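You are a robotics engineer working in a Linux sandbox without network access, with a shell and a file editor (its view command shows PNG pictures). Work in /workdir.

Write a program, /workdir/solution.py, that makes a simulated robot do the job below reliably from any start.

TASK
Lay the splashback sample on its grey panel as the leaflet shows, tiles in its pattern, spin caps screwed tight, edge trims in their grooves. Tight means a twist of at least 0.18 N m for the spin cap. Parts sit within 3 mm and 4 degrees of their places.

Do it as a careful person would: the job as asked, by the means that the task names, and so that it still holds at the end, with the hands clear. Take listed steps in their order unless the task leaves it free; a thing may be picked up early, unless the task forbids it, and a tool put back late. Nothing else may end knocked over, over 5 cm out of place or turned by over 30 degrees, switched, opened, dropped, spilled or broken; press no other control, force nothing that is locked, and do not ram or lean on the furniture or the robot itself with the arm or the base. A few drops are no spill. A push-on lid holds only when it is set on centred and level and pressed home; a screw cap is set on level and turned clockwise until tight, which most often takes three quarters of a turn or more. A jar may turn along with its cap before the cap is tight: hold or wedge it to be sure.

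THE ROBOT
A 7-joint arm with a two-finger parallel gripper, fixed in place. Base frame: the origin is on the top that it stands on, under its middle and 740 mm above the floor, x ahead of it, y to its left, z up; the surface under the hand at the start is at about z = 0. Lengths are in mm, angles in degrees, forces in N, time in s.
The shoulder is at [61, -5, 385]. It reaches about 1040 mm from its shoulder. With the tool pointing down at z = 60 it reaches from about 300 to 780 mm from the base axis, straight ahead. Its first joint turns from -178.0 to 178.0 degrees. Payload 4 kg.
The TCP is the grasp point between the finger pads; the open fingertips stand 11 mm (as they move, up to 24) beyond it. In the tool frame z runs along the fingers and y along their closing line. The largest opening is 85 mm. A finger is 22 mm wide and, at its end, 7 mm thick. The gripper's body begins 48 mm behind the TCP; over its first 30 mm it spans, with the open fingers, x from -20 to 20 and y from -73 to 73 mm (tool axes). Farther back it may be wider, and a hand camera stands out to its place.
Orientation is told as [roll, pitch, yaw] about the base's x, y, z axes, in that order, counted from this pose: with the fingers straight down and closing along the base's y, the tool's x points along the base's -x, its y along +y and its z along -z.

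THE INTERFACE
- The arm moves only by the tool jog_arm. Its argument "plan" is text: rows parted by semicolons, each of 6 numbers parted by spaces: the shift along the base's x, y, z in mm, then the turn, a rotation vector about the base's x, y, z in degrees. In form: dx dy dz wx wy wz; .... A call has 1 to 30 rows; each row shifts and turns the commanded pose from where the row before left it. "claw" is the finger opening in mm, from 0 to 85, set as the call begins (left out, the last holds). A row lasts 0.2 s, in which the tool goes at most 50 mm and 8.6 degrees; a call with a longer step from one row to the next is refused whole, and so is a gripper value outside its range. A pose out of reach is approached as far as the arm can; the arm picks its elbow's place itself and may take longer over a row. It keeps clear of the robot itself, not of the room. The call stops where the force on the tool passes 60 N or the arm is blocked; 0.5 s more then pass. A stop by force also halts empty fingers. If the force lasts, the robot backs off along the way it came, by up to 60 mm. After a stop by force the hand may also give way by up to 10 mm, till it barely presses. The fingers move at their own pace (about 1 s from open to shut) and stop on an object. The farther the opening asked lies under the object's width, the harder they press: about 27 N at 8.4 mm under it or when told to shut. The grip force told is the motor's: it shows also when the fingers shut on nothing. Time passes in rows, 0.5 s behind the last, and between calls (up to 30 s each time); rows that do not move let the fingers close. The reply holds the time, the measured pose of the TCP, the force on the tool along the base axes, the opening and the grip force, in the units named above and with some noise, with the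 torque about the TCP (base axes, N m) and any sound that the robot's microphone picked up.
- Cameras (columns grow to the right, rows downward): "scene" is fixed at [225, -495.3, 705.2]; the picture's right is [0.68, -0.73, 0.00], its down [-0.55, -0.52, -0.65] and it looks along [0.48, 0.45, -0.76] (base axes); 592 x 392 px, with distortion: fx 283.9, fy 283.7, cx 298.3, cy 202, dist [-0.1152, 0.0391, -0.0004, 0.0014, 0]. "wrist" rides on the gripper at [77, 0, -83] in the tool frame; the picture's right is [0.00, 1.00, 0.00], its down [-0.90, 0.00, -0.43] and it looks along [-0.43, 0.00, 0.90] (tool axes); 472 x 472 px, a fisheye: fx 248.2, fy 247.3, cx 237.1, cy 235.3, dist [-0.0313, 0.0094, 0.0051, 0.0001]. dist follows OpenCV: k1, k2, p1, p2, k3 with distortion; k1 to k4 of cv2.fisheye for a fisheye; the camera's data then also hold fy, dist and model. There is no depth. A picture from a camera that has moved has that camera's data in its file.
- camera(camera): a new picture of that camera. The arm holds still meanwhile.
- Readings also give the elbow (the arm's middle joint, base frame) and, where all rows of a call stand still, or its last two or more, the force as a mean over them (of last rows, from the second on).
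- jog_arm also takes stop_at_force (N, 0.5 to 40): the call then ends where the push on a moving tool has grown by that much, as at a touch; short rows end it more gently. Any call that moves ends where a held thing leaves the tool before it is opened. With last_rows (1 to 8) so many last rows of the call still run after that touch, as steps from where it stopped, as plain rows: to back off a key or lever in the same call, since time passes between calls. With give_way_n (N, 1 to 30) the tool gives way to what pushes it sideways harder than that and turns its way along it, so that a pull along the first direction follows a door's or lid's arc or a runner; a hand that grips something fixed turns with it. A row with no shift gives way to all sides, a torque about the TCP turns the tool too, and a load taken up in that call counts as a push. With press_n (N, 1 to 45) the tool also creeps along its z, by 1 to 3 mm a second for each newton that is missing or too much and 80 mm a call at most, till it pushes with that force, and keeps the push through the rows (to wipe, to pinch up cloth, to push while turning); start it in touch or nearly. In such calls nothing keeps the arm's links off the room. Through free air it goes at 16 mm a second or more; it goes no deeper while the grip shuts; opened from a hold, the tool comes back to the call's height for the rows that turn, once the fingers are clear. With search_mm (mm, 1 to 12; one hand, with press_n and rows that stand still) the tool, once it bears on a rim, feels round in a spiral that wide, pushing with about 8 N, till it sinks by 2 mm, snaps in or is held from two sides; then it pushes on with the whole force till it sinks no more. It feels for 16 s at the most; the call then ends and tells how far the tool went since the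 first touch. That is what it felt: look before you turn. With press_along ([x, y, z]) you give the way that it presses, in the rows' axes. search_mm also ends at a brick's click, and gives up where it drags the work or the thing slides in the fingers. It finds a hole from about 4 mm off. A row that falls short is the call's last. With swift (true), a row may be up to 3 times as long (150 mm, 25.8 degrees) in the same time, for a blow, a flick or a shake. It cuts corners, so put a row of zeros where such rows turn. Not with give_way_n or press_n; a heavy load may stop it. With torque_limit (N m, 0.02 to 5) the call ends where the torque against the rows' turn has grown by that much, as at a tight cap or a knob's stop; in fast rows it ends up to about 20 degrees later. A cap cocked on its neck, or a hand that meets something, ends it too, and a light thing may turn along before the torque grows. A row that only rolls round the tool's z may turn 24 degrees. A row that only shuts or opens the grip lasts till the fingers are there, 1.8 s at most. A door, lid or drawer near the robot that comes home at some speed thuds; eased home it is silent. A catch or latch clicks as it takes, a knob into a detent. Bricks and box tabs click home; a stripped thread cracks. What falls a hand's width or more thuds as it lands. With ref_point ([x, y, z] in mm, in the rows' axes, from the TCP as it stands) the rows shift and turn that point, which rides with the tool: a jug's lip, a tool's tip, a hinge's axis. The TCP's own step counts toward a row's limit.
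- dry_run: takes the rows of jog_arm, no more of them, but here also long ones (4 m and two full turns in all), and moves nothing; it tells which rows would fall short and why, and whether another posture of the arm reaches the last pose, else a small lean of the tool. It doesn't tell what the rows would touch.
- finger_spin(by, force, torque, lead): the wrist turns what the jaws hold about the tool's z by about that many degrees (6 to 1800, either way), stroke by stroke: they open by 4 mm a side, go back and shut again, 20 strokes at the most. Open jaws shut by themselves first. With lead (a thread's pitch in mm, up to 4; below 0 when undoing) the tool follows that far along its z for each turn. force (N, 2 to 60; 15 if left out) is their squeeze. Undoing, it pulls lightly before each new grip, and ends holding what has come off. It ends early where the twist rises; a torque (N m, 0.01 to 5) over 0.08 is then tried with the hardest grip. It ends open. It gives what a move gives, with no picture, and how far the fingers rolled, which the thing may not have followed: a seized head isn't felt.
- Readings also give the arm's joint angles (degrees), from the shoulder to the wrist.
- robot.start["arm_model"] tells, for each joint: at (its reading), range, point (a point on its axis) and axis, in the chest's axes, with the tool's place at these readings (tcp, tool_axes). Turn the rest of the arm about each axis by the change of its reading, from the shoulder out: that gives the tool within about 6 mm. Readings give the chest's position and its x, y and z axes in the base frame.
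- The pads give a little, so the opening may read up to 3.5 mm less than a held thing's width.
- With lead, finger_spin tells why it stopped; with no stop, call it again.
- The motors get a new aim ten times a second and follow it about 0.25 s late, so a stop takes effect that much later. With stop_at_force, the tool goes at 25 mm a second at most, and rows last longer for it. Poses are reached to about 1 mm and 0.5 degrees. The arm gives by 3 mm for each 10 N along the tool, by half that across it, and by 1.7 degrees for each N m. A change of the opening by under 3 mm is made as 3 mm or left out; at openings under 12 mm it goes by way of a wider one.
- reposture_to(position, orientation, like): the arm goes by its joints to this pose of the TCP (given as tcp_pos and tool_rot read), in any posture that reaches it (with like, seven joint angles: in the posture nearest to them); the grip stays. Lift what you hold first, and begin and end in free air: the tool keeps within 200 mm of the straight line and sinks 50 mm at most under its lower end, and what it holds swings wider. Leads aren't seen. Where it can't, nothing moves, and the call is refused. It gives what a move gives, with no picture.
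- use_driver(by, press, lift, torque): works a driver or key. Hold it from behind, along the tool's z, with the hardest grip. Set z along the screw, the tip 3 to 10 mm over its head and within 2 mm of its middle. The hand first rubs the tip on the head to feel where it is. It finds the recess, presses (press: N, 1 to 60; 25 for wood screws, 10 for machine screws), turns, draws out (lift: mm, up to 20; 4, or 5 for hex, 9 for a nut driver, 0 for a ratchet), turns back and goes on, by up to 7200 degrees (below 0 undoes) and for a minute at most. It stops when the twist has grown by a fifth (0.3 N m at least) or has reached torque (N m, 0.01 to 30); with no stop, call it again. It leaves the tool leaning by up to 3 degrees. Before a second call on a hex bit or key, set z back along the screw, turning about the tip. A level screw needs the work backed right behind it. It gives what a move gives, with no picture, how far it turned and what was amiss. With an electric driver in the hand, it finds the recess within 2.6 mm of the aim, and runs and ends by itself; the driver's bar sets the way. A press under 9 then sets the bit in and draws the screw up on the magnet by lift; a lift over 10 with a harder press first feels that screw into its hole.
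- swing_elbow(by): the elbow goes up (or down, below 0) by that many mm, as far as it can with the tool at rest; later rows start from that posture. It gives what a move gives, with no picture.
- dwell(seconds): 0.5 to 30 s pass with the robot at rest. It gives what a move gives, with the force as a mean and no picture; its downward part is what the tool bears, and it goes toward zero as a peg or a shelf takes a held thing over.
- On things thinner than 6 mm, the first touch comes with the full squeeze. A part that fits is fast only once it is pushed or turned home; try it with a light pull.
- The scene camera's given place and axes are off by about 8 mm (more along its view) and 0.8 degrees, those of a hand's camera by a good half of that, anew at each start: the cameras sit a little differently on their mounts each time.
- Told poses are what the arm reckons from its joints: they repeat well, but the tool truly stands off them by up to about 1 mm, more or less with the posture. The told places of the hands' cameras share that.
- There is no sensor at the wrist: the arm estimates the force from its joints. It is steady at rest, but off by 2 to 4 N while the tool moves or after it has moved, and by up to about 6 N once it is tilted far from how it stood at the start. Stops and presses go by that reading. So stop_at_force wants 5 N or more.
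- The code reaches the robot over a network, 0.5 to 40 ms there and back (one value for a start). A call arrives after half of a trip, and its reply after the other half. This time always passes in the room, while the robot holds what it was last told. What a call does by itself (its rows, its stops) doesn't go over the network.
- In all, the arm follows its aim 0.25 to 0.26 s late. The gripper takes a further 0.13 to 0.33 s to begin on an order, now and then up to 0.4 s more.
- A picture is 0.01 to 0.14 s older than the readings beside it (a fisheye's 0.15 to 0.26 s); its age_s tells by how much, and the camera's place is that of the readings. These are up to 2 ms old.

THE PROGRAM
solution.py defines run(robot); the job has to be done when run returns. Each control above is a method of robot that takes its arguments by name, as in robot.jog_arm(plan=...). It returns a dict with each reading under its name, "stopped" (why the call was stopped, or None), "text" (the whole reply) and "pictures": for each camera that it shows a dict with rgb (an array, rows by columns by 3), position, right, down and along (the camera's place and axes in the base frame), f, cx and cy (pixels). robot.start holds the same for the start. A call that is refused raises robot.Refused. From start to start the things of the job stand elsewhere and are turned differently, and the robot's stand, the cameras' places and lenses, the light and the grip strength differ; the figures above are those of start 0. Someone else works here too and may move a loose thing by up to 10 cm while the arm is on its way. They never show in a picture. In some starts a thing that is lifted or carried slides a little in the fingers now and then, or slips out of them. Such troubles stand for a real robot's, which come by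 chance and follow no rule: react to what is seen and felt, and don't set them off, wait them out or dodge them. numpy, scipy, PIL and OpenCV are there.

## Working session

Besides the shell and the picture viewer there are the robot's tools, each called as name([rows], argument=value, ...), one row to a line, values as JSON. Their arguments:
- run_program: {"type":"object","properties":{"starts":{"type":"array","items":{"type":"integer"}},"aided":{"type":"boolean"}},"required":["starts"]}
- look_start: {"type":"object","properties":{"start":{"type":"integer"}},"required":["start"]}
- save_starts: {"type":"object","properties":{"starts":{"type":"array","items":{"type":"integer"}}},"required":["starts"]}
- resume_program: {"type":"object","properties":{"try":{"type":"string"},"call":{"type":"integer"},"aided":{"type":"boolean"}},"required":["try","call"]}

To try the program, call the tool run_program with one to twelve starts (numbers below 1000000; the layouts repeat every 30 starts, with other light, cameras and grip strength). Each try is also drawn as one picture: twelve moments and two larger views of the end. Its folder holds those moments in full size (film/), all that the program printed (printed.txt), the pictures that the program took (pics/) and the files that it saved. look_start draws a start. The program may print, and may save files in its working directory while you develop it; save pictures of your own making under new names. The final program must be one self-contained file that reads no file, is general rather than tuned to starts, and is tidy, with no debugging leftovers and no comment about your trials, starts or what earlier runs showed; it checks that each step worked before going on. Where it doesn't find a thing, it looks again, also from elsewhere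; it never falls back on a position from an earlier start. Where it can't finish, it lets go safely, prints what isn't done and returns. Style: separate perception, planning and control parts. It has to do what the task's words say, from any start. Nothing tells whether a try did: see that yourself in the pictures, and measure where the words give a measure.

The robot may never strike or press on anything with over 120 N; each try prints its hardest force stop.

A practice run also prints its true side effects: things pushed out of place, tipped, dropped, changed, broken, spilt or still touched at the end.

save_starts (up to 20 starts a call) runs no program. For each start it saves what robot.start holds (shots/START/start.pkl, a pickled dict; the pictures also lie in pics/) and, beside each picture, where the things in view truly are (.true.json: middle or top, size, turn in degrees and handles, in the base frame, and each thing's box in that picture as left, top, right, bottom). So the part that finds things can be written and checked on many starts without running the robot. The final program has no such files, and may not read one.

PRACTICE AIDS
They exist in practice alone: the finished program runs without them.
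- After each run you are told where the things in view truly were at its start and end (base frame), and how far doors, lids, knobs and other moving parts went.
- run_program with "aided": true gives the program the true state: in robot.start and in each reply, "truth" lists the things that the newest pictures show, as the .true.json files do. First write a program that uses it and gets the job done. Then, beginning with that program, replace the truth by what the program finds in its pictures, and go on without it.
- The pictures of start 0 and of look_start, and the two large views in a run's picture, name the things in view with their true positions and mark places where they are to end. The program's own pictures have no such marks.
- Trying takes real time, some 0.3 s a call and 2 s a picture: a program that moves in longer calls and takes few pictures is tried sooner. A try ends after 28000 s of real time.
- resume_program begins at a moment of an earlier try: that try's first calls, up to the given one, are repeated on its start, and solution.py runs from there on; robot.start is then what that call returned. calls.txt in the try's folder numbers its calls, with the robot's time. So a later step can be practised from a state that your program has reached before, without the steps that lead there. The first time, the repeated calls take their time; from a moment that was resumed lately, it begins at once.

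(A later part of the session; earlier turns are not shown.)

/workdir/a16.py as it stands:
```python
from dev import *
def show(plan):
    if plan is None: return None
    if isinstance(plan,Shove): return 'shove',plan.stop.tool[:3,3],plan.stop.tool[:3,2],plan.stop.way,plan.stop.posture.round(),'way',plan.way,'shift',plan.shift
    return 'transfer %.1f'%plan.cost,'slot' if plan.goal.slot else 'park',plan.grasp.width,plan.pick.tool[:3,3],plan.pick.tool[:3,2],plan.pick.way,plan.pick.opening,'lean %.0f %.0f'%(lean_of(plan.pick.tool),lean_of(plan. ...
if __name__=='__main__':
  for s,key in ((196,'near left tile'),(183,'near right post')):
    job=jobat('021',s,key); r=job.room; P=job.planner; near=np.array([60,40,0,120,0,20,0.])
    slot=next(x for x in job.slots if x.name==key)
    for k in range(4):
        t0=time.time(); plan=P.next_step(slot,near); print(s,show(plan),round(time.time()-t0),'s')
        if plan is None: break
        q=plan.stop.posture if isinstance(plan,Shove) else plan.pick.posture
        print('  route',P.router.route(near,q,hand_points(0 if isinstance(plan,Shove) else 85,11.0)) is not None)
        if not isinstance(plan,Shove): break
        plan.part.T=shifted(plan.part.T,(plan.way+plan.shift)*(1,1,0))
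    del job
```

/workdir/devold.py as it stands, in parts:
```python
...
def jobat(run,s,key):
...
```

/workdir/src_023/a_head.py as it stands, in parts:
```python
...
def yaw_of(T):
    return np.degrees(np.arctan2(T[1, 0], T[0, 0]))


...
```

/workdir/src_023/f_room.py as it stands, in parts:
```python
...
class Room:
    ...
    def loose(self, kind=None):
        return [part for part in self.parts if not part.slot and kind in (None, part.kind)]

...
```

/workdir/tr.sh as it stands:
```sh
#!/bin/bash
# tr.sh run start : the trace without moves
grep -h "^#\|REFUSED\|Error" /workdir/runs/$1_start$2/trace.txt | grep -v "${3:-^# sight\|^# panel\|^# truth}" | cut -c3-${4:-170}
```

run_program(starts=[241,242,244,245,252,265,267,268,269,263,246,264], aided=true)

```text
start 241: the program ran to its end; ended at 3113 s after 1671 calls; force stops 0; side effects: none; picture: runs/023_start241/film.png
truly, at the start (base frame, mm): cement backer panel middle [259.0, 126.0, 12.0], turned -90.0 degrees; green splashback tile middle [208.0, 592.0, 11.0], turned 76.0 degrees; cream splashback tile middle [212.0, 445.0, 14.0], turned 0.0 degrees; blue splashback tile middle [212.0, 362.0, 14.0], turned 0.0 degrees; cream splashback tile middle [325.0, 445.0, 14.0], turned 0.0 degrees; blue splashback tile middle [325.0, 362.0, 14.0], turned 0.0 degrees; green splashback tile middle [325.0, 528.0, 14.0], turned 0.0 degrees; blue splashback tile middle [438.0, 362.0, 14.0], turned 0.0 degrees; green splashback tile middle [444.0, 548.0, 14.0], turned 114.0 degrees; cream splashback tile middle [438.0, 445.0, 14.0], turned 0.0 degrees; spacer post middle [43.0, -148.0, 22.0], turned -1.0 degrees; spacer post middle [345.0, -141.0, 31.0], turned -98.0 degrees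; spacer post middle [496.0, -159.0, 31.0], turned -98.0 degrees; spacer post middle [451.0, -184.0, 31.0], turned -87.0 degrees; short edge trim middle [220.0, -246.0, 21.0], turned -7.0 degrees; short edge trim middle [483.0, -251.0, 15.0], turned -171.0 degrees
truly, at the end (base frame, mm): cement backer panel middle [259.0, 126.0, 12.0], turned -90.0 degrees; green splashback tile middle [205.0, 229.0, 29.0], turned -89.0 degrees; cream splashback tile middle [259.0, 230.0, 29.0], turned -90.0 degrees; blue splashback tile middle [313.0, 229.0, 29.0], turned -90.0 degrees; cream splashback tile middle [313.0, 22.0, 29.0], turned 90.0 degrees; blue splashback tile middle [259.0, 126.0, 29.0], turned 90.0 degrees; green splashback tile middle [312.0, 126.0, 29.0], turned -90.0 degrees; blue splashback tile middle [205.0, 23.0, 29.0], turned -91.0 degrees; green splashback tile middle [259.0, 22.0, 29.0], turned -90.0 degrees; cream splashback tile middle [206.0, 126.0, 29.0], turned -90.0 degrees; spacer post middle [233.0, 74.0, 40.0], turned 90.0 degrees; spacer post middle [286.0, 74.0, 40.0], turned -90.0 degrees; spacer post middle [232.0, 177.0, 40.0], turned 0.0 degrees; spacer post middle [286.0, 178.0, 40.0], turned 89.0 degrees; short edge trim middle [258.0, -34.0, 32.0], turned 0.0 degrees; short edge trim middle [258.0, 286.0, 32.0], turned 180.0 degrees
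far left post: the hand was stopped
The sample is laid.

start 242: the program ran to its end; ended at 2699 s after 1461 calls; force stops 0; side effects: none; picture: runs/023_start242/film.png
truly, at the start (base frame, mm): cement backer panel middle [351.0, 144.0, 12.0], turned -45.0 degrees; green splashback tile middle [-62.0, 362.0, 14.0], turned -68.0 degrees; cream splashback tile middle [47.0, 323.0, 14.0], turned 45.0 degrees; blue splashback tile middle [106.0, 264.0, 14.0], turned 45.0 degrees; cream splashback tile middle [127.0, 403.0, 14.0], turned 45.0 degrees; blue splashback tile middle [186.0, 344.0, 14.0], turned 45.0 degrees; green splashback tile middle [69.0, 462.0, 14.0], turned 45.0 degrees; blue splashback tile middle [266.0, 424.0, 14.0], turned 45.0 degrees; green splashback tile middle [149.0, 542.0, 14.0], turned 45.0 degrees; cream splashback tile middle [207.0, 483.0, 14.0], turned 45.0 degrees; spacer post middle [297.0, -196.0, 22.0], turned 44.0 degrees; spacer post middle [489.0, -244.0, 10.0], turned -106.0 degrees; spacer post middle [555.0, -84.0, 31.0], turned 142.0 degrees; spacer post middle [806.0, 32.0, 10.0], turned -63.0 degrees; short edge trim middle [614.0, -140.0, 23.0], turned 42.0 degrees; short edge trim middle [659.0, -39.0, 23.0], turned 42.0 degrees
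truly, at the end (base frame, mm): cement backer panel middle [351.0, 145.0, 12.0], turned -45.0 degrees; green splashback tile middle [240.0, 180.0, 29.0], turned 136.0 degrees; cream splashback tile middle [312.0, 106.0, 29.0], turned -45.0 degrees; blue splashback tile middle [316.0, 256.0, 29.0], turned -45.0 degrees; cream splashback tile middle [278.0, 219.0, 29.0], turned -45.0 degrees; blue splashback tile middle [386.0, 34.0, 29.0], turned -45.0 degrees; green splashback tile middle [389.0, 184.0, 29.0], turned -45.0 degrees; blue splashback tile middle [351.0, 146.0, 29.0], turned -45.0 degrees; green splashback tile middle [425.0, 72.0, 29.0], turned -45.0 degrees; cream splashback tile middle [462.0, 110.0, 29.0], turned -45.0 degrees; spacer post middle [407.0, 128.0, 40.0], turned 135.0 degrees; spacer post middle [296.0, 163.0, 40.0], turned 45.0 degrees; spacer post middle [334.0, 201.0, 40.0], turned -135.0 degrees; spacer post middle [369.0, 90.0, 40.0], turned -45.0 degrees; short edge trim middle [237.0, 258.0, 32.0], turned 45.0 degrees; short edge trim middle [464.0, 31.0, 32.0], turned 45.0 degrees
far right post: the post is no longer where it was
near right post: the part slipped out of the fingers
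near right post: the part slipped out of the fingers
middle centre tile: the part slipped out of the fingers
near centre tile: the part slipped out of the fingers
near left tile: the part slipped out of the fingers
far right cap: the cap is no longer where it was
The sample is laid.

start 244: the program ran to its end; ended at 2884 s after 1610 calls; force stops 0; side effects: none; picture: runs/023_start244/film.png
truly, at the start (base frame, mm): cement backer panel middle [346.0, 165.0, 12.0], turned -49.0 degrees; green splashback tile middle [8.0, 371.0, 14.0], turned -33.0 degrees; cream splashback tile middle [-19.0, 252.0, 10.0], turned -128.0 degrees; blue splashback tile middle [106.0, 264.0, 14.0], turned 45.0 degrees; cream splashback tile middle [127.0, 403.0, 14.0], turned 45.0 degrees; blue splashback tile middle [186.0, 344.0, 14.0], turned 45.0 degrees; green splashback tile middle [69.0, 462.0, 14.0], turned 45.0 degrees; blue splashback tile middle [266.0, 424.0, 14.0], turned 45.0 degrees; green splashback tile middle [141.0, 590.0, 13.0], turned 71.0 degrees; cream splashback tile middle [207.0, 483.0, 14.0], turned 45.0 degrees; spacer post middle [428.0, -133.0, 31.0], turned -41.0 degrees; spacer post middle [540.0, -88.0, 31.0], turned -43.0 degrees; spacer post middle [682.0, -87.0, 31.0], turned -30.0 degrees; spacer post middle [583.0, -35.0, 31.0], turned -174.0 degrees; short edge trim middle [600.0, -158.0, 23.0], turned 47.0 degrees; short edge trim middle [635.0, -54.0, 23.0], turned 47.0 degrees
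truly, at the end (base frame, mm): cement backer panel middle [346.0, 165.0, 12.0], turned -49.0 degrees; green splashback tile middle [387.0, 201.0, 29.0], turned 131.0 degrees; cream splashback tile middle [305.0, 130.0, 29.0], turned 131.0 degrees; blue splashback tile middle [373.0, 52.0, 29.0], turned -49.0 degrees; cream splashback tile middle [279.0, 244.0, 29.0], turned -49.0 degrees; blue splashback tile middle [346.0, 166.0, 29.0], turned -49.0 degrees; green splashback tile middle [414.0, 87.0, 29.0], turned -49.0 degrees; blue splashback tile middle [320.0, 279.0, 29.0], turned -50.0 degrees; green splashback tile middle [238.0, 208.0, 29.0], turned -48.0 degrees; cream splashback tile middle [454.0, 121.0, 29.0], turned -50.0 degrees; spacer post middle [400.0, 144.0, 40.0], turned 40.0 degrees; spacer post middle [292.0, 187.0, 40.0], turned 41.0 degrees; spacer post middle [360.0, 109.0, 40.0], turned -49.0 degrees; spacer post middle [333.0, 222.0, 40.0], turned -139.0 degrees; short edge trim middle [450.0, 44.0, 32.0], turned 41.0 degrees; short edge trim middle [241.0, 286.0, 32.0], turned -139.0 degrees
middle right tile: the fingers did not shut on the tile
near left cap: the cap cannot be put down as it is held
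near left cap: the cap does not catch on the thread: it is upside down
near right cap: the cap cannot be put down as it is held
The sample is laid.

start 245: the program ran to its end; ended at 2300 s after 1283 calls; force stops 0; side effects: none; picture: runs/023_start245/film.png
truly, at the start (base frame, mm): cement backer panel middle [368.0, 175.0, 12.0], turned -89.0 degrees; green splashback tile middle [110.0, 576.0, 5.0], turned -59.0 degrees; cream splashback tile middle [271.0, 497.0, 14.0], turned 1.0 degrees; blue splashback tile middle [272.0, 414.0, 14.0], turned 1.0 degrees; cream splashback tile middle [384.0, 498.0, 14.0], turned 1.0 degrees; blue splashback tile middle [385.0, 415.0, 14.0], turned 1.0 degrees; green splashback tile middle [316.0, 591.0, 14.0], turned -78.0 degrees; blue splashback tile middle [498.0, 417.0, 14.0], turned 1.0 degrees; green splashback tile middle [496.0, 583.0, 14.0], turned 1.0 degrees; cream splashback tile middle [497.0, 500.0, 14.0], turned 1.0 degrees; spacer post middle [191.0, 35.0, 22.0], turned -104.0 degrees; spacer post middle [404.0, -219.0, 31.0], turned -149.0 degrees; spacer post middle [353.0, -128.0, 31.0], turned -145.0 degrees; spacer post middle [364.0, -61.0, 31.0], turned -140.0 degrees; short edge trim middle [539.0, -150.0, 12.0], turned 89.0 degrees; short edge trim middle [411.0, -175.0, 23.0], turned 1.0 degrees
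truly, at the end (base frame, mm): cement backer panel middle [368.0, 174.0, 12.0], turned -89.0 degrees; green splashback tile middle [423.0, 174.0, 29.0], turned -90.0 degrees; cream splashback tile middle [367.0, 278.0, 29.0], turned -89.0 degrees; blue splashback tile middle [421.0, 278.0, 29.0], turned -90.0 degrees; cream splashback tile middle [423.0, 71.0, 29.0], turned -89.0 degrees; blue splashback tile middle [368.0, 174.0, 29.0], turned -90.0 degrees; green splashback tile middle [369.0, 71.0, 29.0], turned -89.0 degrees; blue splashback tile middle [315.0, 71.0, 29.0], turned 90.0 degrees; green splashback tile middle [313.0, 278.0, 29.0], turned -89.0 degrees; cream splashback tile middle [314.0, 174.0, 29.0], turned -89.0 degrees; spacer post middle [342.0, 122.0, 40.0], turned -180.0 degrees; spacer post middle [396.0, 123.0, 40.0], turned -91.0 degrees; spacer post middle [395.0, 226.0, 40.0], turned -89.0 degrees; spacer post middle [341.0, 226.0, 40.0], turned -89.0 degrees; short edge trim middle [366.0, 335.0, 32.0], turned -179.0 degrees; short edge trim middle [369.0, 14.0, 32.0], turned 1.0 degrees
far left post: the post is no longer where it was
far left post: the post is no longer where it was
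The sample is laid.

start 252: the program ran to its end; ended at 2812 s after 1559 calls; force stops 0; side effects: none; picture: runs/023_start252/film.png
truly, at the start (base frame, mm): cement backer panel middle [314.0, 72.0, 12.0], turned -92.0 degrees; green splashback tile middle [250.0, 560.0, 10.0], turned 125.0 degrees; cream splashback tile middle [257.0, 399.0, 14.0], turned 2.0 degrees; blue splashback tile middle [259.0, 316.0, 14.0], turned 2.0 degrees; cream splashback tile middle [370.0, 403.0, 14.0], turned 2.0 degrees; blue splashback tile middle [372.0, 320.0, 14.0], turned 2.0 degrees; green splashback tile middle [367.0, 486.0, 14.0], turned 2.0 degrees; blue splashback tile middle [485.0, 323.0, 14.0], turned 2.0 degrees; green splashback tile middle [493.0, 513.0, 14.0], turned -158.0 degrees; cream splashback tile middle [483.0, 406.0, 14.0], turned 2.0 degrees; spacer post middle [263.0, -232.0, 31.0], turned -90.0 degrees; spacer post middle [476.0, -187.0, 31.0], turned -63.0 degrees; spacer post middle [394.0, -127.0, 21.0], turned 0.0 degrees; spacer post middle [487.0, -331.0, 31.0], turned 161.0 degrees; short edge trim middle [333.0, -324.0, 23.0], turned 0.0 degrees; short edge trim middle [577.0, -278.0, 6.0], turned -93.0 degrees
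truly, at the end (base frame, mm): cement backer panel middle [314.0, 73.0, 12.0], turned -92.0 degrees; green splashback tile middle [368.0, 71.0, 29.0], turned 88.0 degrees; cream splashback tile middle [317.0, 176.0, 29.0], turned -92.0 degrees; blue splashback tile middle [314.0, 73.0, 29.0], turned -92.0 degrees; cream splashback tile middle [363.0, -33.0, 29.0], turned -94.0 degrees; blue splashback tile middle [372.0, 175.0, 29.0], turned -92.0 degrees; green splashback tile middle [311.0, -31.0, 29.0], turned -92.0 degrees; blue splashback tile middle [257.0, -29.0, 29.0], turned -90.0 degrees; green splashback tile middle [264.0, 178.0, 29.0], turned -92.0 degrees; cream splashback tile middle [261.0, 75.0, 29.0], turned -92.0 degrees; spacer post middle [339.0, 20.0, 40.0], turned -2.0 degrees; spacer post middle [342.0, 124.0, 40.0], turned -2.0 degrees; spacer post middle [289.0, 125.0, 40.0], turned 88.0 degrees; spacer post middle [286.0, 22.0, 40.0], turned 178.0 degrees; short edge trim middle [318.0, 233.0, 32.0], turned 178.0 degrees; short edge trim middle [308.0, -88.0, 32.0], turned -2.0 degrees
near left post: the part slipped out of the fingers
middle centre tile: the part slipped out of the fingers
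middle left tile: the part slipped out of the fingers
far centre tile: the part slipped out of the fingers
near right tile: the part slipped out of the fingers
The sample is laid.

start 265: the program ran to its end; ended at 2291 s after 1091 calls; force stops 0; side effects: none; picture: runs/023_start265/film.png
truly, at the start (base frame, mm): cement backer panel middle [295.0, 175.0, 12.0], turned -93.0 degrees; green splashback tile middle [72.0, 490.0, 5.0], turned -95.0 degrees; cream splashback tile middle [212.0, 495.0, 14.0], turned 0.0 degrees; blue splashback tile middle [212.0, 412.0, 14.0], turned 0.0 degrees; cream splashback tile middle [325.0, 495.0, 14.0], turned 0.0 degrees; blue splashback tile middle [325.0, 412.0, 14.0], turned 0.0 degrees; green splashback tile middle [325.0, 578.0, 14.0], turned 0.0 degrees; blue splashback tile middle [438.0, 412.0, 14.0], turned 0.0 degrees; green splashback tile middle [448.0, 623.0, 12.0], turned 64.0 degrees; cream splashback tile middle [438.0, 495.0, 14.0], turned 0.0 degrees; spacer post middle [205.0, -125.0, 31.0], turned -90.0 degrees; spacer post middle [416.0, -52.0, 31.0], turned -169.0 degrees; spacer post middle [433.0, -114.0, 31.0], turned 174.0 degrees; spacer post middle [537.0, -198.0, 10.0], turned -156.0 degrees; short edge trim middle [211.0, -178.0, 15.0], turned -16.0 degrees; short edge trim middle [375.0, -171.0, 23.0], turned 0.0 degrees
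truly, at the end (base frame, mm): cement backer panel middle [295.0, 175.0, 12.0], turned -93.0 degrees; green splashback tile middle [289.0, 72.0, 29.0], turned -93.0 degrees; cream splashback tile middle [301.0, 278.0, 29.0], turned -93.0 degrees; blue splashback tile middle [355.0, 276.0, 29.0], turned -93.0 degrees; cream splashback tile middle [343.0, 68.0, 29.0], turned 87.0 degrees; blue splashback tile middle [295.0, 175.0, 29.0], turned -93.0 degrees; green splashback tile middle [349.0, 172.0, 29.0], turned -93.0 degrees; blue splashback tile middle [236.0, 75.0, 29.0], turned -93.0 degrees; green splashback tile middle [247.0, 281.0, 29.0], turned -93.0 degrees; cream splashback tile middle [240.0, 179.0, 29.0], turned -94.0 degrees; spacer post middle [271.0, 228.0, 40.0], turned -3.0 degrees; spacer post middle [325.0, 225.0, 40.0], turned -92.0 degrees; spacer post middle [319.0, 122.0, 40.0], turned -93.0 degrees; spacer post middle [265.0, 125.0, 40.0], turned 177.0 degrees; short edge trim middle [211.0, -178.0, 15.0], turned -16.0 degrees; short edge trim middle [375.0, -171.0, 23.0], turned 0.0 degrees
near right cap: no cap was found that can be taken
near right cap: no cap was found that can be taken
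near right cap: no cap was found that can be taken
near right cap: no cap was found that can be taken
near right cap: no cap was found that can be taken
near right cap: no cap was found that can be taken
near right cap: no cap was found that can be taken
near right cap: no cap was found that can be taken
near right cap: no cap was found that can be taken
near right cap: no cap was found that can be taken
near right cap: no cap was found that can be taken
near right cap: no cap was found that can be taken
Giving up too many tries
Not done: near right cap, long trim, left trim, right trim.

start 267: the program ran to its end; ended at 2409 s after 1307 calls; force stops 0; side effects: none; picture: runs/023_start267/film.png
truly, at the start (base frame, mm): cement backer panel middle [332.0, 169.0, 12.0], turned -45.0 degrees; green splashback tile middle [-98.0, 405.0, 10.0], turned -9.0 degrees; cream splashback tile middle [47.0, 323.0, 14.0], turned 45.0 degrees; blue splashback tile middle [106.0, 264.0, 14.0], turned 45.0 degrees; cream splashback tile middle [127.0, 403.0, 14.0], turned 45.0 degrees; blue splashback tile middle [186.0, 344.0, 14.0], turned 45.0 degrees; green splashback tile middle [32.0, 442.0, 14.0], turned 102.0 degrees; blue splashback tile middle [266.0, 424.0, 14.0], turned 45.0 degrees; green splashback tile middle [114.0, 570.0, 12.0], turned 149.0 degrees; cream splashback tile middle [207.0, 483.0, 14.0], turned 45.0 degrees; spacer post middle [463.0, -126.0, 31.0], turned -126.0 degrees; spacer post middle [621.0, 80.0, 31.0], turned -86.0 degrees; spacer post middle [733.0, -19.0, 31.0], turned -48.0 degrees; spacer post middle [595.0, -15.0, 31.0], turned 7.0 degrees; short edge trim middle [611.0, -128.0, 23.0], turned 44.0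 degrees; short edge trim middle [650.0, -25.0, 23.0], turned 44.0 degrees
truly, at the end (base frame, mm): cement backer panel middle [332.0, 169.0, 12.0], turned -45.0 degrees; green splashback tile middle [219.0, 203.0, 29.0], turned -45.0 degrees; cream splashback tile middle [294.0, 130.0, 29.0], turned -45.0 degrees; blue splashback tile middle [368.0, 57.0, 29.0], turned -45.0 degrees; cream splashback tile middle [258.0, 241.0, 29.0], turned -45.0 degrees; blue splashback tile middle [333.0, 169.0, 29.0], turned -45.0 degrees; green splashback tile middle [406.0, 96.0, 29.0], turned -44.0 degrees; blue splashback tile middle [296.0, 280.0, 29.0], turned -45.0 degrees; green splashback tile middle [370.0, 207.0, 29.0], turned 135.0 degrees; cream splashback tile middle [443.0, 134.0, 29.0], turned -45.0 degrees; spacer post middle [388.0, 151.0, 40.0], turned -135.0 degrees; spacer post middle [276.0, 186.0, 40.0], turned -135.0 degrees; spacer post middle [350.0, 113.0, 40.0], turned -45.0 degrees; spacer post middle [314.0, 224.0, 40.0], turned 45.0 degrees; short edge trim middle [445.0, 55.0, 32.0], turned 45.0 degrees; short edge trim middle [217.0, 281.0, 32.0], turned -135.0 degrees
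far left post: the post is no longer where it was
The sample is laid.

start 268: the program ran to its end; ended at 2626 s after 1417 calls; force stops 0; side effects: none; picture: runs/023_start268/film.png
truly, at the start (base frame, mm): cement backer panel middle [335.0, 115.0, 12.0], turned -90.0 degrees; green splashback tile middle [185.0, 534.0, 11.0], turned -1.0 degrees; cream splashback tile middle [225.0, 431.0, 14.0], turned 178.0 degrees; blue splashback tile middle [249.0, 339.0, 14.0], turned 10.0 degrees; cream splashback tile middle [375.0, 445.0, 14.0], turned 0.0 degrees; blue splashback tile middle [375.0, 362.0, 14.0], turned 0.0 degrees; green splashback tile middle [328.0, 571.0, 13.0], turned 105.0 degrees; blue splashback tile middle [488.0, 362.0, 14.0], turned 0.0 degrees; green splashback tile middle [490.0, 564.0, 13.0], turned 134.0 degrees; cream splashback tile middle [488.0, 445.0, 14.0], turned 0.0 degrees; spacer post middle [174.0, -36.0, 22.0], turned -12.0 degrees; spacer post middle [324.0, -89.0, 10.0], turned 153.0 degrees; spacer post middle [235.0, -225.0, 31.0], turned -180.0 degrees; spacer post middle [443.0, -116.0, 10.0], turned -24.0 degrees; short edge trim middle [290.0, -292.0, 23.0], turned -13.0 degrees; short edge trim middle [397.0, -269.0, 23.0], turned -13.0 degrees
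truly, at the end (base frame, mm): cement backer panel middle [335.0, 115.0, 12.0], turned -90.0 degrees; green splashback tile middle [335.0, 11.0, 29.0], turned -91.0 degrees; cream splashback tile middle [335.0, 218.0, 29.0], turned 90.0 degrees; blue splashback tile middle [389.0, 218.0, 29.0], turned -90.0 degrees; cream splashback tile middle [389.0, 11.0, 29.0], turned -90.0 degrees; blue splashback tile middle [336.0, 115.0, 29.0], turned -90.0 degrees; green splashback tile middle [390.0, 115.0, 29.0], turned 90.0 degrees; blue splashback tile middle [281.0, 11.0, 29.0], turned -91.0 degrees; green splashback tile middle [281.0, 218.0, 29.0], turned 90.0 degrees; cream splashback tile middle [281.0, 115.0, 29.0], turned -90.0 degrees; spacer post middle [362.0, 63.0, 40.0], turned 0.0 degrees; spacer post middle [309.0, 63.0, 40.0], turned -90.0 degrees; spacer post middle [362.0, 167.0, 40.0], turned -90.0 degrees; spacer post middle [309.0, 166.0, 40.0], turned 0.0 degrees; short edge trim middle [334.0, 275.0, 32.0], turned 0.0 degrees; short edge trim middle [335.0, -46.0, 32.0], turned 0.0 degrees
near left tile: the tile cannot be taken as planned
The sample is laid.

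start 269: the program ran to its end; ended at 2344 s after 1285 calls; force stops 0; side effects: none; picture: runs/023_start269/film.png
truly, at the start (base frame, mm): cement backer panel middle [425.0, 90.0, 12.0], turned -45.0 degrees; green splashback tile middle [-1.0, 293.0, 14.0], turned 157.0 degrees; cream splashback tile middle [118.0, 252.0, 14.0], turned 45.0 degrees; blue splashback tile middle [177.0, 194.0, 14.0], turned 45.0 degrees; cream splashback tile middle [198.0, 332.0, 14.0], turned 45.0 degrees; blue splashback tile middle [257.0, 274.0, 14.0], turned 45.0 degrees; green splashback tile middle [139.0, 391.0, 14.0], turned 45.0 degrees; blue splashback tile middle [337.0, 353.0, 14.0], turned 45.0 degrees; green splashback tile middle [242.0, 534.0, 13.0], turned -151.0 degrees; cream splashback tile middle [278.0, 412.0, 14.0], turned 45.0 degrees; spacer post middle [524.0, -205.0, 31.0], turned 24.0 degrees; spacer post middle [591.0, -205.0, 31.0], turned 36.0 degrees; spacer post middle [543.0, -134.0, 31.0], turned 6.0 degrees; spacer post middle [776.0, -151.0, 31.0], turned 4.0 degrees; short edge trim middle [669.0, -244.0, 23.0], turned 44.0 degrees; short edge trim middle [708.0, -141.0, 23.0], turned 44.0 degrees
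truly, at the end (base frame, mm): cement backer panel middle [426.0, 91.0, 12.0], turned -45.0 degrees; green splashback tile middle [315.0, 125.0, 29.0], turned -44.0 degrees; cream splashback tile middle [388.0, 53.0, 29.0], turned -44.0 degrees; blue splashback tile middle [461.0, -19.0, 29.0], turned -45.0 degrees; cream splashback tile middle [352.0, 164.0, 29.0], turned -45.0 degrees; blue splashback tile middle [426.0, 92.0, 29.0], turned -45.0 degrees; green splashback tile middle [500.0, 18.0, 29.0], turned -45.0 degrees; blue splashback tile middle [391.0, 202.0, 29.0], turned -45.0 degrees; green splashback tile middle [464.0, 129.0, 29.0], turned 135.0 degrees; cream splashback tile middle [538.0, 57.0, 29.0], turned -44.0 degrees; spacer post middle [482.0, 74.0, 40.0], turned 45.0 degrees; spacer post middle [370.0, 108.0, 40.0], turned 46.0 degrees; spacer post middle [408.0, 147.0, 40.0], turned 45.0 degrees; spacer post middle [444.0, 36.0, 40.0], turned -135.0 degrees; short edge trim middle [540.0, -22.0, 32.0], turned 45.0 degrees; short edge trim middle [311.0, 203.0, 32.0], turned 45.0 degrees
The sample is laid.

start 263: the program ran to its end; ended at 2253 s after 1241 calls; force stops 0; side effects: none; picture: runs/023_start263/film.png
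truly, at the start (base frame, mm): cement backer panel middle [360.0, -41.0, 12.0], turned -138.0 degrees; green splashback tile middle [588.0, 359.0, 14.0], turned 151.0 degrees; cream splashback tile middle [536.0, 271.0, 14.0], turned -35.0 degrees; blue splashback tile middle [499.0, 183.0, 14.0], turned -43.0 degrees; cream splashback tile middle [638.0, 168.0, 14.0], turned -43.0 degrees; blue splashback tile middle [582.0, 107.0, 14.0], turned -43.0 degrees; green splashback tile middle [694.0, 229.0, 14.0], turned -43.0 degrees; blue splashback tile middle [665.0, 31.0, 14.0], turned -43.0 degrees; green splashback tile middle [785.0, 165.0, 14.0], turned 81.0 degrees; cream splashback tile middle [751.0, 47.0, 14.0], turned -34.0 degrees; spacer post middle [50.0, -171.0, 31.0], turned -11.0 degrees; spacer post middle [135.0, -265.0, 31.0], turned -138.0 degrees; spacer post middle [100.0, -228.0, 31.0], turned -116.0 degrees; spacer post middle [286.0, -400.0, 31.0], turned 39.0 degrees; short edge trim middle [60.0, -319.0, 23.0], turned -48.0 degrees; short edge trim middle [162.0, -362.0, 23.0], turned -48.0 degrees
truly, at the end (base frame, mm): cement backer panel middle [359.0, -42.0, 12.0], turned -138.0 degrees; green splashback tile middle [283.0, -112.0, 29.0], turned 43.0 degrees; cream splashback tile middle [436.0, 28.0, 29.0], turned -138.0 degrees; blue splashback tile middle [359.0, -42.0, 29.0], turned -138.0 degrees; cream splashback tile middle [320.0, -152.0, 29.0], turned 43.0 degrees; blue splashback tile middle [472.0, -12.0, 29.0], turned -138.0 degrees; green splashback tile middle [395.0, -81.0, 29.0], turned -137.0 degrees; blue splashback tile middle [247.0, -72.0, 29.0], turned -137.0 degrees; green splashback tile middle [399.0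, 68.0, 29.0], turned -137.0 degrees; cream splashback tile middle [323.0, -2.0, 29.0], turned 42.0 degrees; spacer post middle [303.0, -57.0, 40.0], turned 43.0 degrees; spacer post middle [380.0, 13.0, 40.0], turned -47.0 degrees; spacer post middle [339.0, -97.0, 40.0], turned -48.0 degrees; spacer post middle [415.0, -27.0, 40.0], turned 132.0 degrees; short edge trim middle [240.0, -149.0, 32.0], turned -48.0 degrees; short edge trim middle [477.0, 67.0, 32.0], turned -48.0 degrees
far centre tile: the fingers did not shut on the tile
The sample is laid.

start 246: the program ran to its end; ended at 3104 s after 1598 calls; force stops 0; side effects: none; picture: runs/023_start246/film.png
truly, at the start (base frame, mm): cement backer panel middle [317.0, 165.0, 12.0], turned -89.0 degrees; green splashback tile middle [170.0, 571.0, 10.0], turned -4.0 degrees; cream splashback tile middle [270.0, 500.0, 14.0], turned -1.0 degrees; blue splashback tile middle [250.0, 409.0, 14.0], turned 17.0 degrees; cream splashback tile middle [383.0, 499.0, 14.0], turned -1.0 degrees; blue splashback tile middle [383.0, 416.0, 14.0], turned -1.0 degrees; green splashback tile middle [384.0, 582.0, 14.0], turned -1.0 degrees; blue splashback tile middle [496.0, 415.0, 14.0], turned -1.0 degrees; green splashback tile middle [547.0, 618.0, 13.0], turned -73.0 degrees; cream splashback tile middle [496.0, 498.0, 14.0], turned -1.0 degrees; spacer post middle [251.0, -145.0, 31.0], turned -87.0 degrees; spacer post middle [304.0, -191.0, 31.0], turned 63.0 degrees; spacer post middle [358.0, -115.0, 31.0], turned 70.0 degrees; spacer post middle [523.0, -262.0, 31.0], turned -173.0 degrees; short edge trim middle [544.0, -135.0, 21.0], turned 173.0 degrees; short edge trim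 middle [423.0, -181.0, 23.0], turned 3.0 degrees
truly, at the end (base frame, mm): cement backer panel middle [317.0, 165.0, 12.0], turned -90.0 degrees; green splashback tile middle [371.0, 164.0, 29.0], turned -90.0 degrees; cream splashback tile middle [315.0, 268.0, 29.0], turned -89.0 degrees; blue splashback tile middle [317.0, 164.0, 29.0], turned -90.0 degrees; cream splashback tile middle [371.0, 61.0, 29.0], turned -89.0 degrees; blue splashback tile middle [370.0, 268.0, 29.0], turned -90.0 degrees; green splashback tile middle [318.0, 61.0, 29.0], turned 90.0 degrees; blue splashback tile middle [264.0, 60.0, 29.0], turned -89.0 degrees; green splashback tile middle [262.0, 268.0, 29.0], turned 91.0 degrees; cream splashback tile middle [263.0, 164.0, 29.0], turned 91.0 degrees; spacer post middle [290.0, 112.0, 40.0], turned 0.0 degrees; spacer post middle [289.0, 216.0, 40.0], turned -179.0 degrees; spacer post middle [344.0, 113.0, 40.0], turned 90.0 degrees; spacer post middle [344.0, 216.0, 40.0], turned -90.0 degrees; short edge trim middle [317.0, 4.0, 32.0], turned 1.0 degrees; short edge trim middle [314.0, 325.0, 32.0], turned 0.0 degrees
middle left tile: the part slipped out of the fingers
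far centre tile: the part slipped out of the fingers
near left tile: the tile is no longer where it was
near right cap: the cap cannot be put down as it is held
right trim: the fingers did not shut on the short trim
right trim: no short trim was found that can be taken
The sample is laid.

start 264: the program ran to its end; ended at 2981 s after 1559 calls; force stops 0; side effects: none; picture: runs/023_start264/film.png
truly, at the start (base frame, mm): cement backer panel middle [383.0, 64.0, 12.0], turned -49.0 degrees; green splashback tile middle [17.0, 255.0, 12.0], turned -140.0 degrees; cream splashback tile middle [-8.0, 361.0, 5.0], turned -141.0 degrees; blue splashback tile middle [177.0, 194.0, 14.0], turned 45.0 degrees; cream splashback tile middle [183.0, 333.0, 14.0], turned -129.0 degrees; blue splashback tile middle [257.0, 274.0, 14.0], turned 45.0 degrees; green splashback tile middle [139.0, 391.0, 14.0], turned 45.0 degrees; blue splashback tile middle [337.0, 353.0, 14.0], turned 45.0 degrees; green splashback tile middle [245.0, 516.0, 14.0], turned 47.0 degrees; cream splashback tile middle [278.0, 412.0, 14.0], turned 45.0 degrees; spacer post middle [572.0, -193.0, 31.0], turned -51.0 degrees; spacer post middle [634.0, -142.0, 31.0], turned -51.0 degrees; spacer post middle [635.0, -207.0, 31.0], turned 80.0 degrees; spacer post middle [724.0, -36.0, 31.0], turned 173.0 degrees; short edge trim middle [741.0, -140.0, 15.0], turned 39.0 degrees; short edge trim middle [733.0, -120.0, 23.0], turned 39.0 degrees
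truly, at the end (base frame, mm): cement backer panel middle [384.0, 63.0, 12.0], turned -49.0 degrees; green splashback tile middle [276.0, 107.0, 29.0], turned -50.0 degrees; cream splashback tile middle [343.0, 28.0, 29.0], turned 130.0 degrees; blue splashback tile middle [409.0, -51.0, 29.0], turned -50.0 degrees; cream splashback tile middle [492.0, 20.0, 29.0], turned 131.0 degrees; blue splashback tile middle [357.0, 176.0, 29.0], turned -50.0 degrees; green splashback tile middle [425.0, 98.0, 29.0], turned -49.0 degrees; blue splashback tile middle [384.0, 63.0, 29.0], turned -49.0 degrees; green splashback tile middle [451.0, -15.0, 29.0], turned -49.0 degrees; cream splashback tile middle [317.0, 142.0, 29.0], turned -49.0 degrees; spacer post middle [330.0, 85.0, 40.0], turned 40.0 degrees; spacer post middle [438.0, 41.0, 40.0], turned -50.0 degrees; spacer post middle [371.0, 120.0, 41.0], turned 131.0 degrees; spacer post middle [397.0, 7.0, 40.0], turned -140.0 degrees; short edge trim middle [488.0, -58.0, 32.0], turned -139.0 degrees; short edge trim middle [278.0, 184.0, 32.0], turned 41.0 degrees
far right post: the post is no longer where it was
near left tile: the tile cannot be taken as planned
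near left cap: the cap does not catch on the thread: it is upside down
near right cap: the cap cannot be put down as it is held
The sample is laid.
```

```bash
cd /workdir; ./tr.sh 023 265 "^# stroke\|^# panel\|^# lowered\|^# sight\|^# cap" 170 | awk '/===== near left cap/{f=1} f' | head -30; grep "^# survey" runs/023_start265/trace.txt; cat > a23.py <<'E'
from a16 import *
job=jobat('023',265,'near right cap'); r=job.room
for p in r.loose(): print(p.kind,p.middle,p.T[:3,2],round(p.score,2))
job=jobat('023',265,None); r=job.room; print()
for p in r.loose(): print(p.kind,p.middle,p.T[:3,2],round(p.score,2))
print([ (T[:3,3],yaw_of(T)) for _,T in r.trays])
E
python3 a23.py
```

```text
===== near left cap 825
plan 5.61 slot 19.95 10.00 27.30
pick cap [268.17 -37.83  16.95] 23.55 0.70 [ 0.53  0.25 -0.04 -0.47  0.02  0.79] None
inserted [ 0.34  0.33 12.18  0.09  0.16 -0.27] None
===== near left cap 859
===== near right cap 927
examined cap True 0.67 [148.5  -50.83  16.08] 22.37 None
shoved cap [ -38.12 -108.5     0.  ] [0. 0. 0.] [(array([  94.2, -140.2,   12.4]), None)]
===== near right cap 951
examined cap True 0.67 [  94.23 -140.25   12.4 ] 0.00 None
shoved cap [-114.99   -1.39    0.  ] [0. 0. 0.] [(array([  -4.2, -119.8,   12.4]), None)]
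===== near right cap 979
TROUBLE no cap was found that can be taken
===== near right cap 979
===== near right cap 988
TROUBLE no cap was found that can be taken
===== near right cap 988
===== near right cap 998
TROUBLE no cap was found that can be taken
===== near right cap 998
===== near right cap 1007
TROUBLE no cap was found that can be taken
===== near right cap 1007
===== near right cap 1016
TROUBLE no cap was found that can be taken
===== near right cap 1016
===== near right cap 1025
TROUBLE no cap was found that can be taken
===== near right cap 1025
===== near right cap 1034
# survey {}
cap [148.5  -50.83  16.08] [-0.36  0.13  0.92] 0.67
long trim [ 352.06 -307.94    6.  ] [-0.03 -1.   -0.  ] 0.7
short trim [ 211.11 -177.78   15.  ] [0.27 0.96 0.  ] 0.72
short trim [ 374.97 -171.24   22.5 ] [-0.  0.  1.] 0.77

long trim [ 352.32 -308.32    6.  ] [-0.02 -1.   -0.  ] 0.7
short trim [ 211.62 -178.87   15.  ] [0.27 0.96 0.  ] 0.72
cap [  -3.94 -119.98   12.4 ] [ 0. -0.  1.] 0.53
short trim [ 373.37 -167.96   21.5 ] [ 0.  0. -1.] 0.67
[(array([324.18, 494.38,   0.  ]), np.float64(-89.8450157015107)), (array([ 325.32, -164.43,    0.  ]), np.float64(-89.92150271648272))]
```

View /workdir/runs/023_start265/film.png

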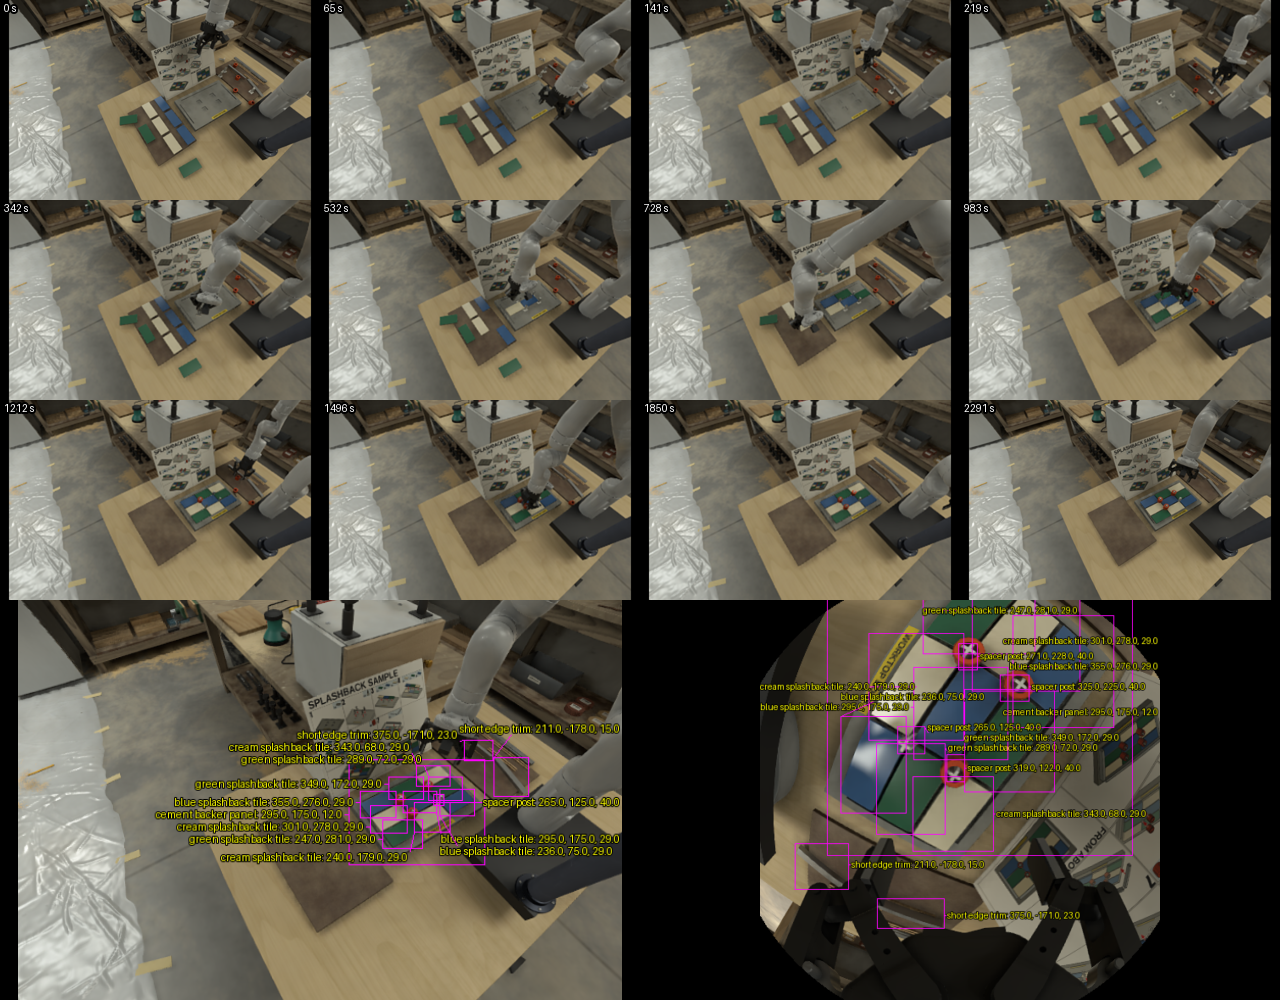

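```bash
cd /workdir; cat a3.py | head -40; cat src/k_kin.py; sed -n '/^def fingertip/,/^class Shape/p' src/b_shapes.py | head -60; grep -n "CAP = \|CAP\.\|^CAP" src/b_shapes.py
```

```text
from dev import *
import collections
def why(P,part,near,T=None):
    r=P.room; T=part.T if T is None else T
    named=[('stand',ROBOT_STAND),('sheet',r.furniture()[:1]),('lstand',r.furniture()[1:2]),('carcass',r.furniture()[2:]),('floors',r.floors()),('parts',r.part_boxes(part)),('table',[])]
    grasps=grasps_of(part.shape); tools=T@np.array([g.H for g in grasps]); ways=P.ways(tools,50,False); c,q=P.reach(tools,ways,near); res=[]
    for n in np.flatnonzero(np.isfinite(c)):
        g=grasps[n]; op=min(85,round(g.width+7)); pts=apply(tools[n],np.r_[hand_points(op,5.0),hand_points(round(g.width),8.0)]); tips=pts[:,2]<tools[n][2,3]+5
        d={}
        for name,b in named:
            off=0 if name=='table' else 100
            bb=[x.moved(pose(Z*off)) for x in b]
            d[name+'-tip']=clearance(pts[tips]+Z*off,bb,9); d[name]=min(clearance(pts[~tips]+Z*off+ways[n]*sh,bb,13) for sh in (0,.5,1))-4
        k=min(d,key=d.get); res.append((d[k],k,g.width,lean_of(tools[n]),c[n]))
    res.sort(reverse=True); print('   ',collections.Counter(x[1] for x in res)); print('   ',['%.1f %s w%.0f lean%.0f c%.1f'%x for x in res[:5]])
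if __name__=='__main__':
  for s,key,kind in ((171,621,'green'),(171,669,'green'),(176,602,'blue'),(176,651,'blue'),(170,623,'green'),(170,647,'green')):
    job=jobat('018',s,key); r=job.room; P=job.planner; near=np.array(job.log[-1]['state']['joint angles'])
    for part in r.loose(kind):
        print(s,key,part.middle,'tray frame',apply(inverse(r.trays[0][1]),part.middle),'x axis in leaflet',r.leaflet[:3,:3].T@part.T[:3,0],'z',r.leaflet[:3,:3].T@part.T[:3,2]); why(P,part,near)
    del job

class Kinematics:
    """Joint angles for tool poses, one answer for each place of the elbow and flip of the wrist."""
    SWIVELS = np.array([0, 15, -15, 30, -30, 45, -45, 60, -60, 75, -75], float)
    MAST = np.array([-55.0, 172.0])        # the upright pole on the robot's own foot plate

    def __init__(self, start):
        model, chest = start["arm_model"], np.array(start["chest position"])
        self.axes, self.points = unit(model["axis"]), np.array(model["point"]) + chest
        self.at, self.limits = np.array(model["at"]), np.array(model["range"])
        self.shunned = []       # postures that the arm has failed to get to
        self.tool = pose(np.array(model["tcp"]) + chest, np.array(model["tool_axes"]).T)
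        tool, joints = self.forward(np.zeros((1, 7)))
        self.shoulder = np.r_[joints[0, 0, :2], joints[0, 1, 2]]
        self.upper, self.fore, self.hand = np.diff(np.r_[joints[0, [1, 3, 5], 2], tool[0, 2, 3]])

    def forward(self, q):
        """Tool poses and a point on each joint for the rows of joint angles q."""
        R, p, joints = np.tile(np.eye(3), (len(q), 1, 1)), np.zeros((len(q), 3)), []
        for axis, point, change in zip(self.axes, self.points, (q - self.at).T):
            joints.append(R @ point + p)
            R = R @ Rotation.from_rotvec(np.outer(change, axis), degrees=True).as_matrix()
            p = joints[-1] - R @ point
        T = np.tile(np.eye(4), (len(q), 1, 1))
        T[:, :3, :3], T[:, :3, 3] = R @ self.tool[:3, :3], R @ self.tool[:3, 3] + p
        return T, np.stack(joints, 1)

    def links(self, q):
        """Points along the middle of the arm, from above the shoulder to the flange."""
        joints = self.forward(q)[1][:, [1, 3, 5, 6]]
        share = np.array([0.25, 0.5, 0.75, 1])[:, None]
        return (joints[:, :-1, None] * (1 - share) + joints[:, 1:, None] * share).reshape(len(q), -1, 3)[:, 1:]

    def from_mast(self, q):
        return np.linalg.norm(self.links(q)[..., :2] - self.MAST, axis=2).min(1)

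    def _solve(self, wrist, R, swivel, flip):
        reach = np.linalg.norm(wrist - self.shoulder, axis=1)
        line = unit(wrist - self.shoulder)
        side = unit(np.cross(Z, line))
        rise = np.arccos(np.clip((self.upper ** 2 + reach ** 2 - self.fore ** 2) / (2 * self.upper * reach), -1, 1))
        out = np.cos(swivel)[:, None] * np.cross(line, side) + np.sin(swivel)[:, None] * side
        upper = np.cos(rise)[:, None] * line + np.sin(rise)[:, None] * out
        fore = unit(line * reach[:, None] - upper * self.upper)
        ahead = np.where(np.sum(upper[:, :2] * line[:, :2], 1) < 0, -1, 1)
        q1, q2 = np.arctan2(ahead * upper[:, 1], ahead * upper[:, 0]), ahead * np.arccos(upper[:, 2])
        arm = Rotation.from_euler("ZY", np.c_[q1, q2])
        local = arm.inv().apply(fore)
        q3, q4 = np.arctan2(local[:, 1], local[:, 0]), np.arccos(np.clip(local[:, 2], -1, 1))
        W = (arm * Rotation.from_euler("ZY", np.c_[q3, q4])).inv().as_matrix() @ R @ turn(Z, 180)
        q5, q6 = np.arctan2(flip * W[:, 1, 2], flip * W[:, 0, 2]), flip * np.arccos(np.clip(W[:, 2, 2], -1, 1))
        q7 = np.arctan2(flip * W[:, 2, 1], -flip * W[:, 2, 0])
        return np.degrees(np.c_[q1, q2, -q3, q4, -q5, q6, -q7])

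    def postures(self, tools):
        """Joint angles (poses, choices, 7) and the strain of each, which is infinite where out of reach."""
        tools, choices = np.reshape(tools, (-1, 4, 4)), 2 * len(self.SWIVELS)
        T = np.repeat(tools, choices, 0)
        swivel = np.tile(np.radians(self.SWIVELS), 2 * len(tools))
        flip = np.tile(np.repeat([1, -1], len(self.SWIVELS)), len(tools))
        wrist = T[:, :3, 3] - self.hand * T[:, :3, 2]
        q = self._solve(wrist, T[:, :3, :3], swivel, flip)
        q = self._solve(2 * wrist - self.forward(q)[1][:, 5], T[:, :3, :3], swivel, flip)
        room = np.minimum(q - self.limits[:, 0], self.limits[:, 1] - q)
        strain = np.sum(np.clip(1 - room / [30, 20, 30, 6, 35, 20, 35], 0, None) ** 2, 1) * 4
        wrist_freedom = np.hypot(np.sin(np.radians(q[:, 5])), 0.4 * np.cos(np.radians(q[:, 4])))
        strain += 8 * np.clip(1 - wrist_freedom / 0.45, 0, None) ** 2 + 2 * np.clip(1 - np.abs(q[:, 1]) / 15, 0, None)
        strain += 1.3 * np.abs(swivel) + 0.5 * (flip < 0) + np.clip(1 - q[:, 3] / 25, 0, None) * 3
        strain += sum(3 * (np.abs(q - other).max(1) < 10) for other in self.shunned[-20:])
        strain[np.any(room < [5, 5, 5, 1, 8, 4, 8], 1) | (q[:, 3] < 10)] = np.inf
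        mast = self.from_mast(q) * (q[:, 0] < 120)      # the arm cannot get past it
        strain += np.where(mast < 110, np.inf, 2 * np.clip((170 - mast) / 60, 0, None) ** 2)
        return q.reshape(-1, choices, 7), strain.reshape(-1, choices)
```

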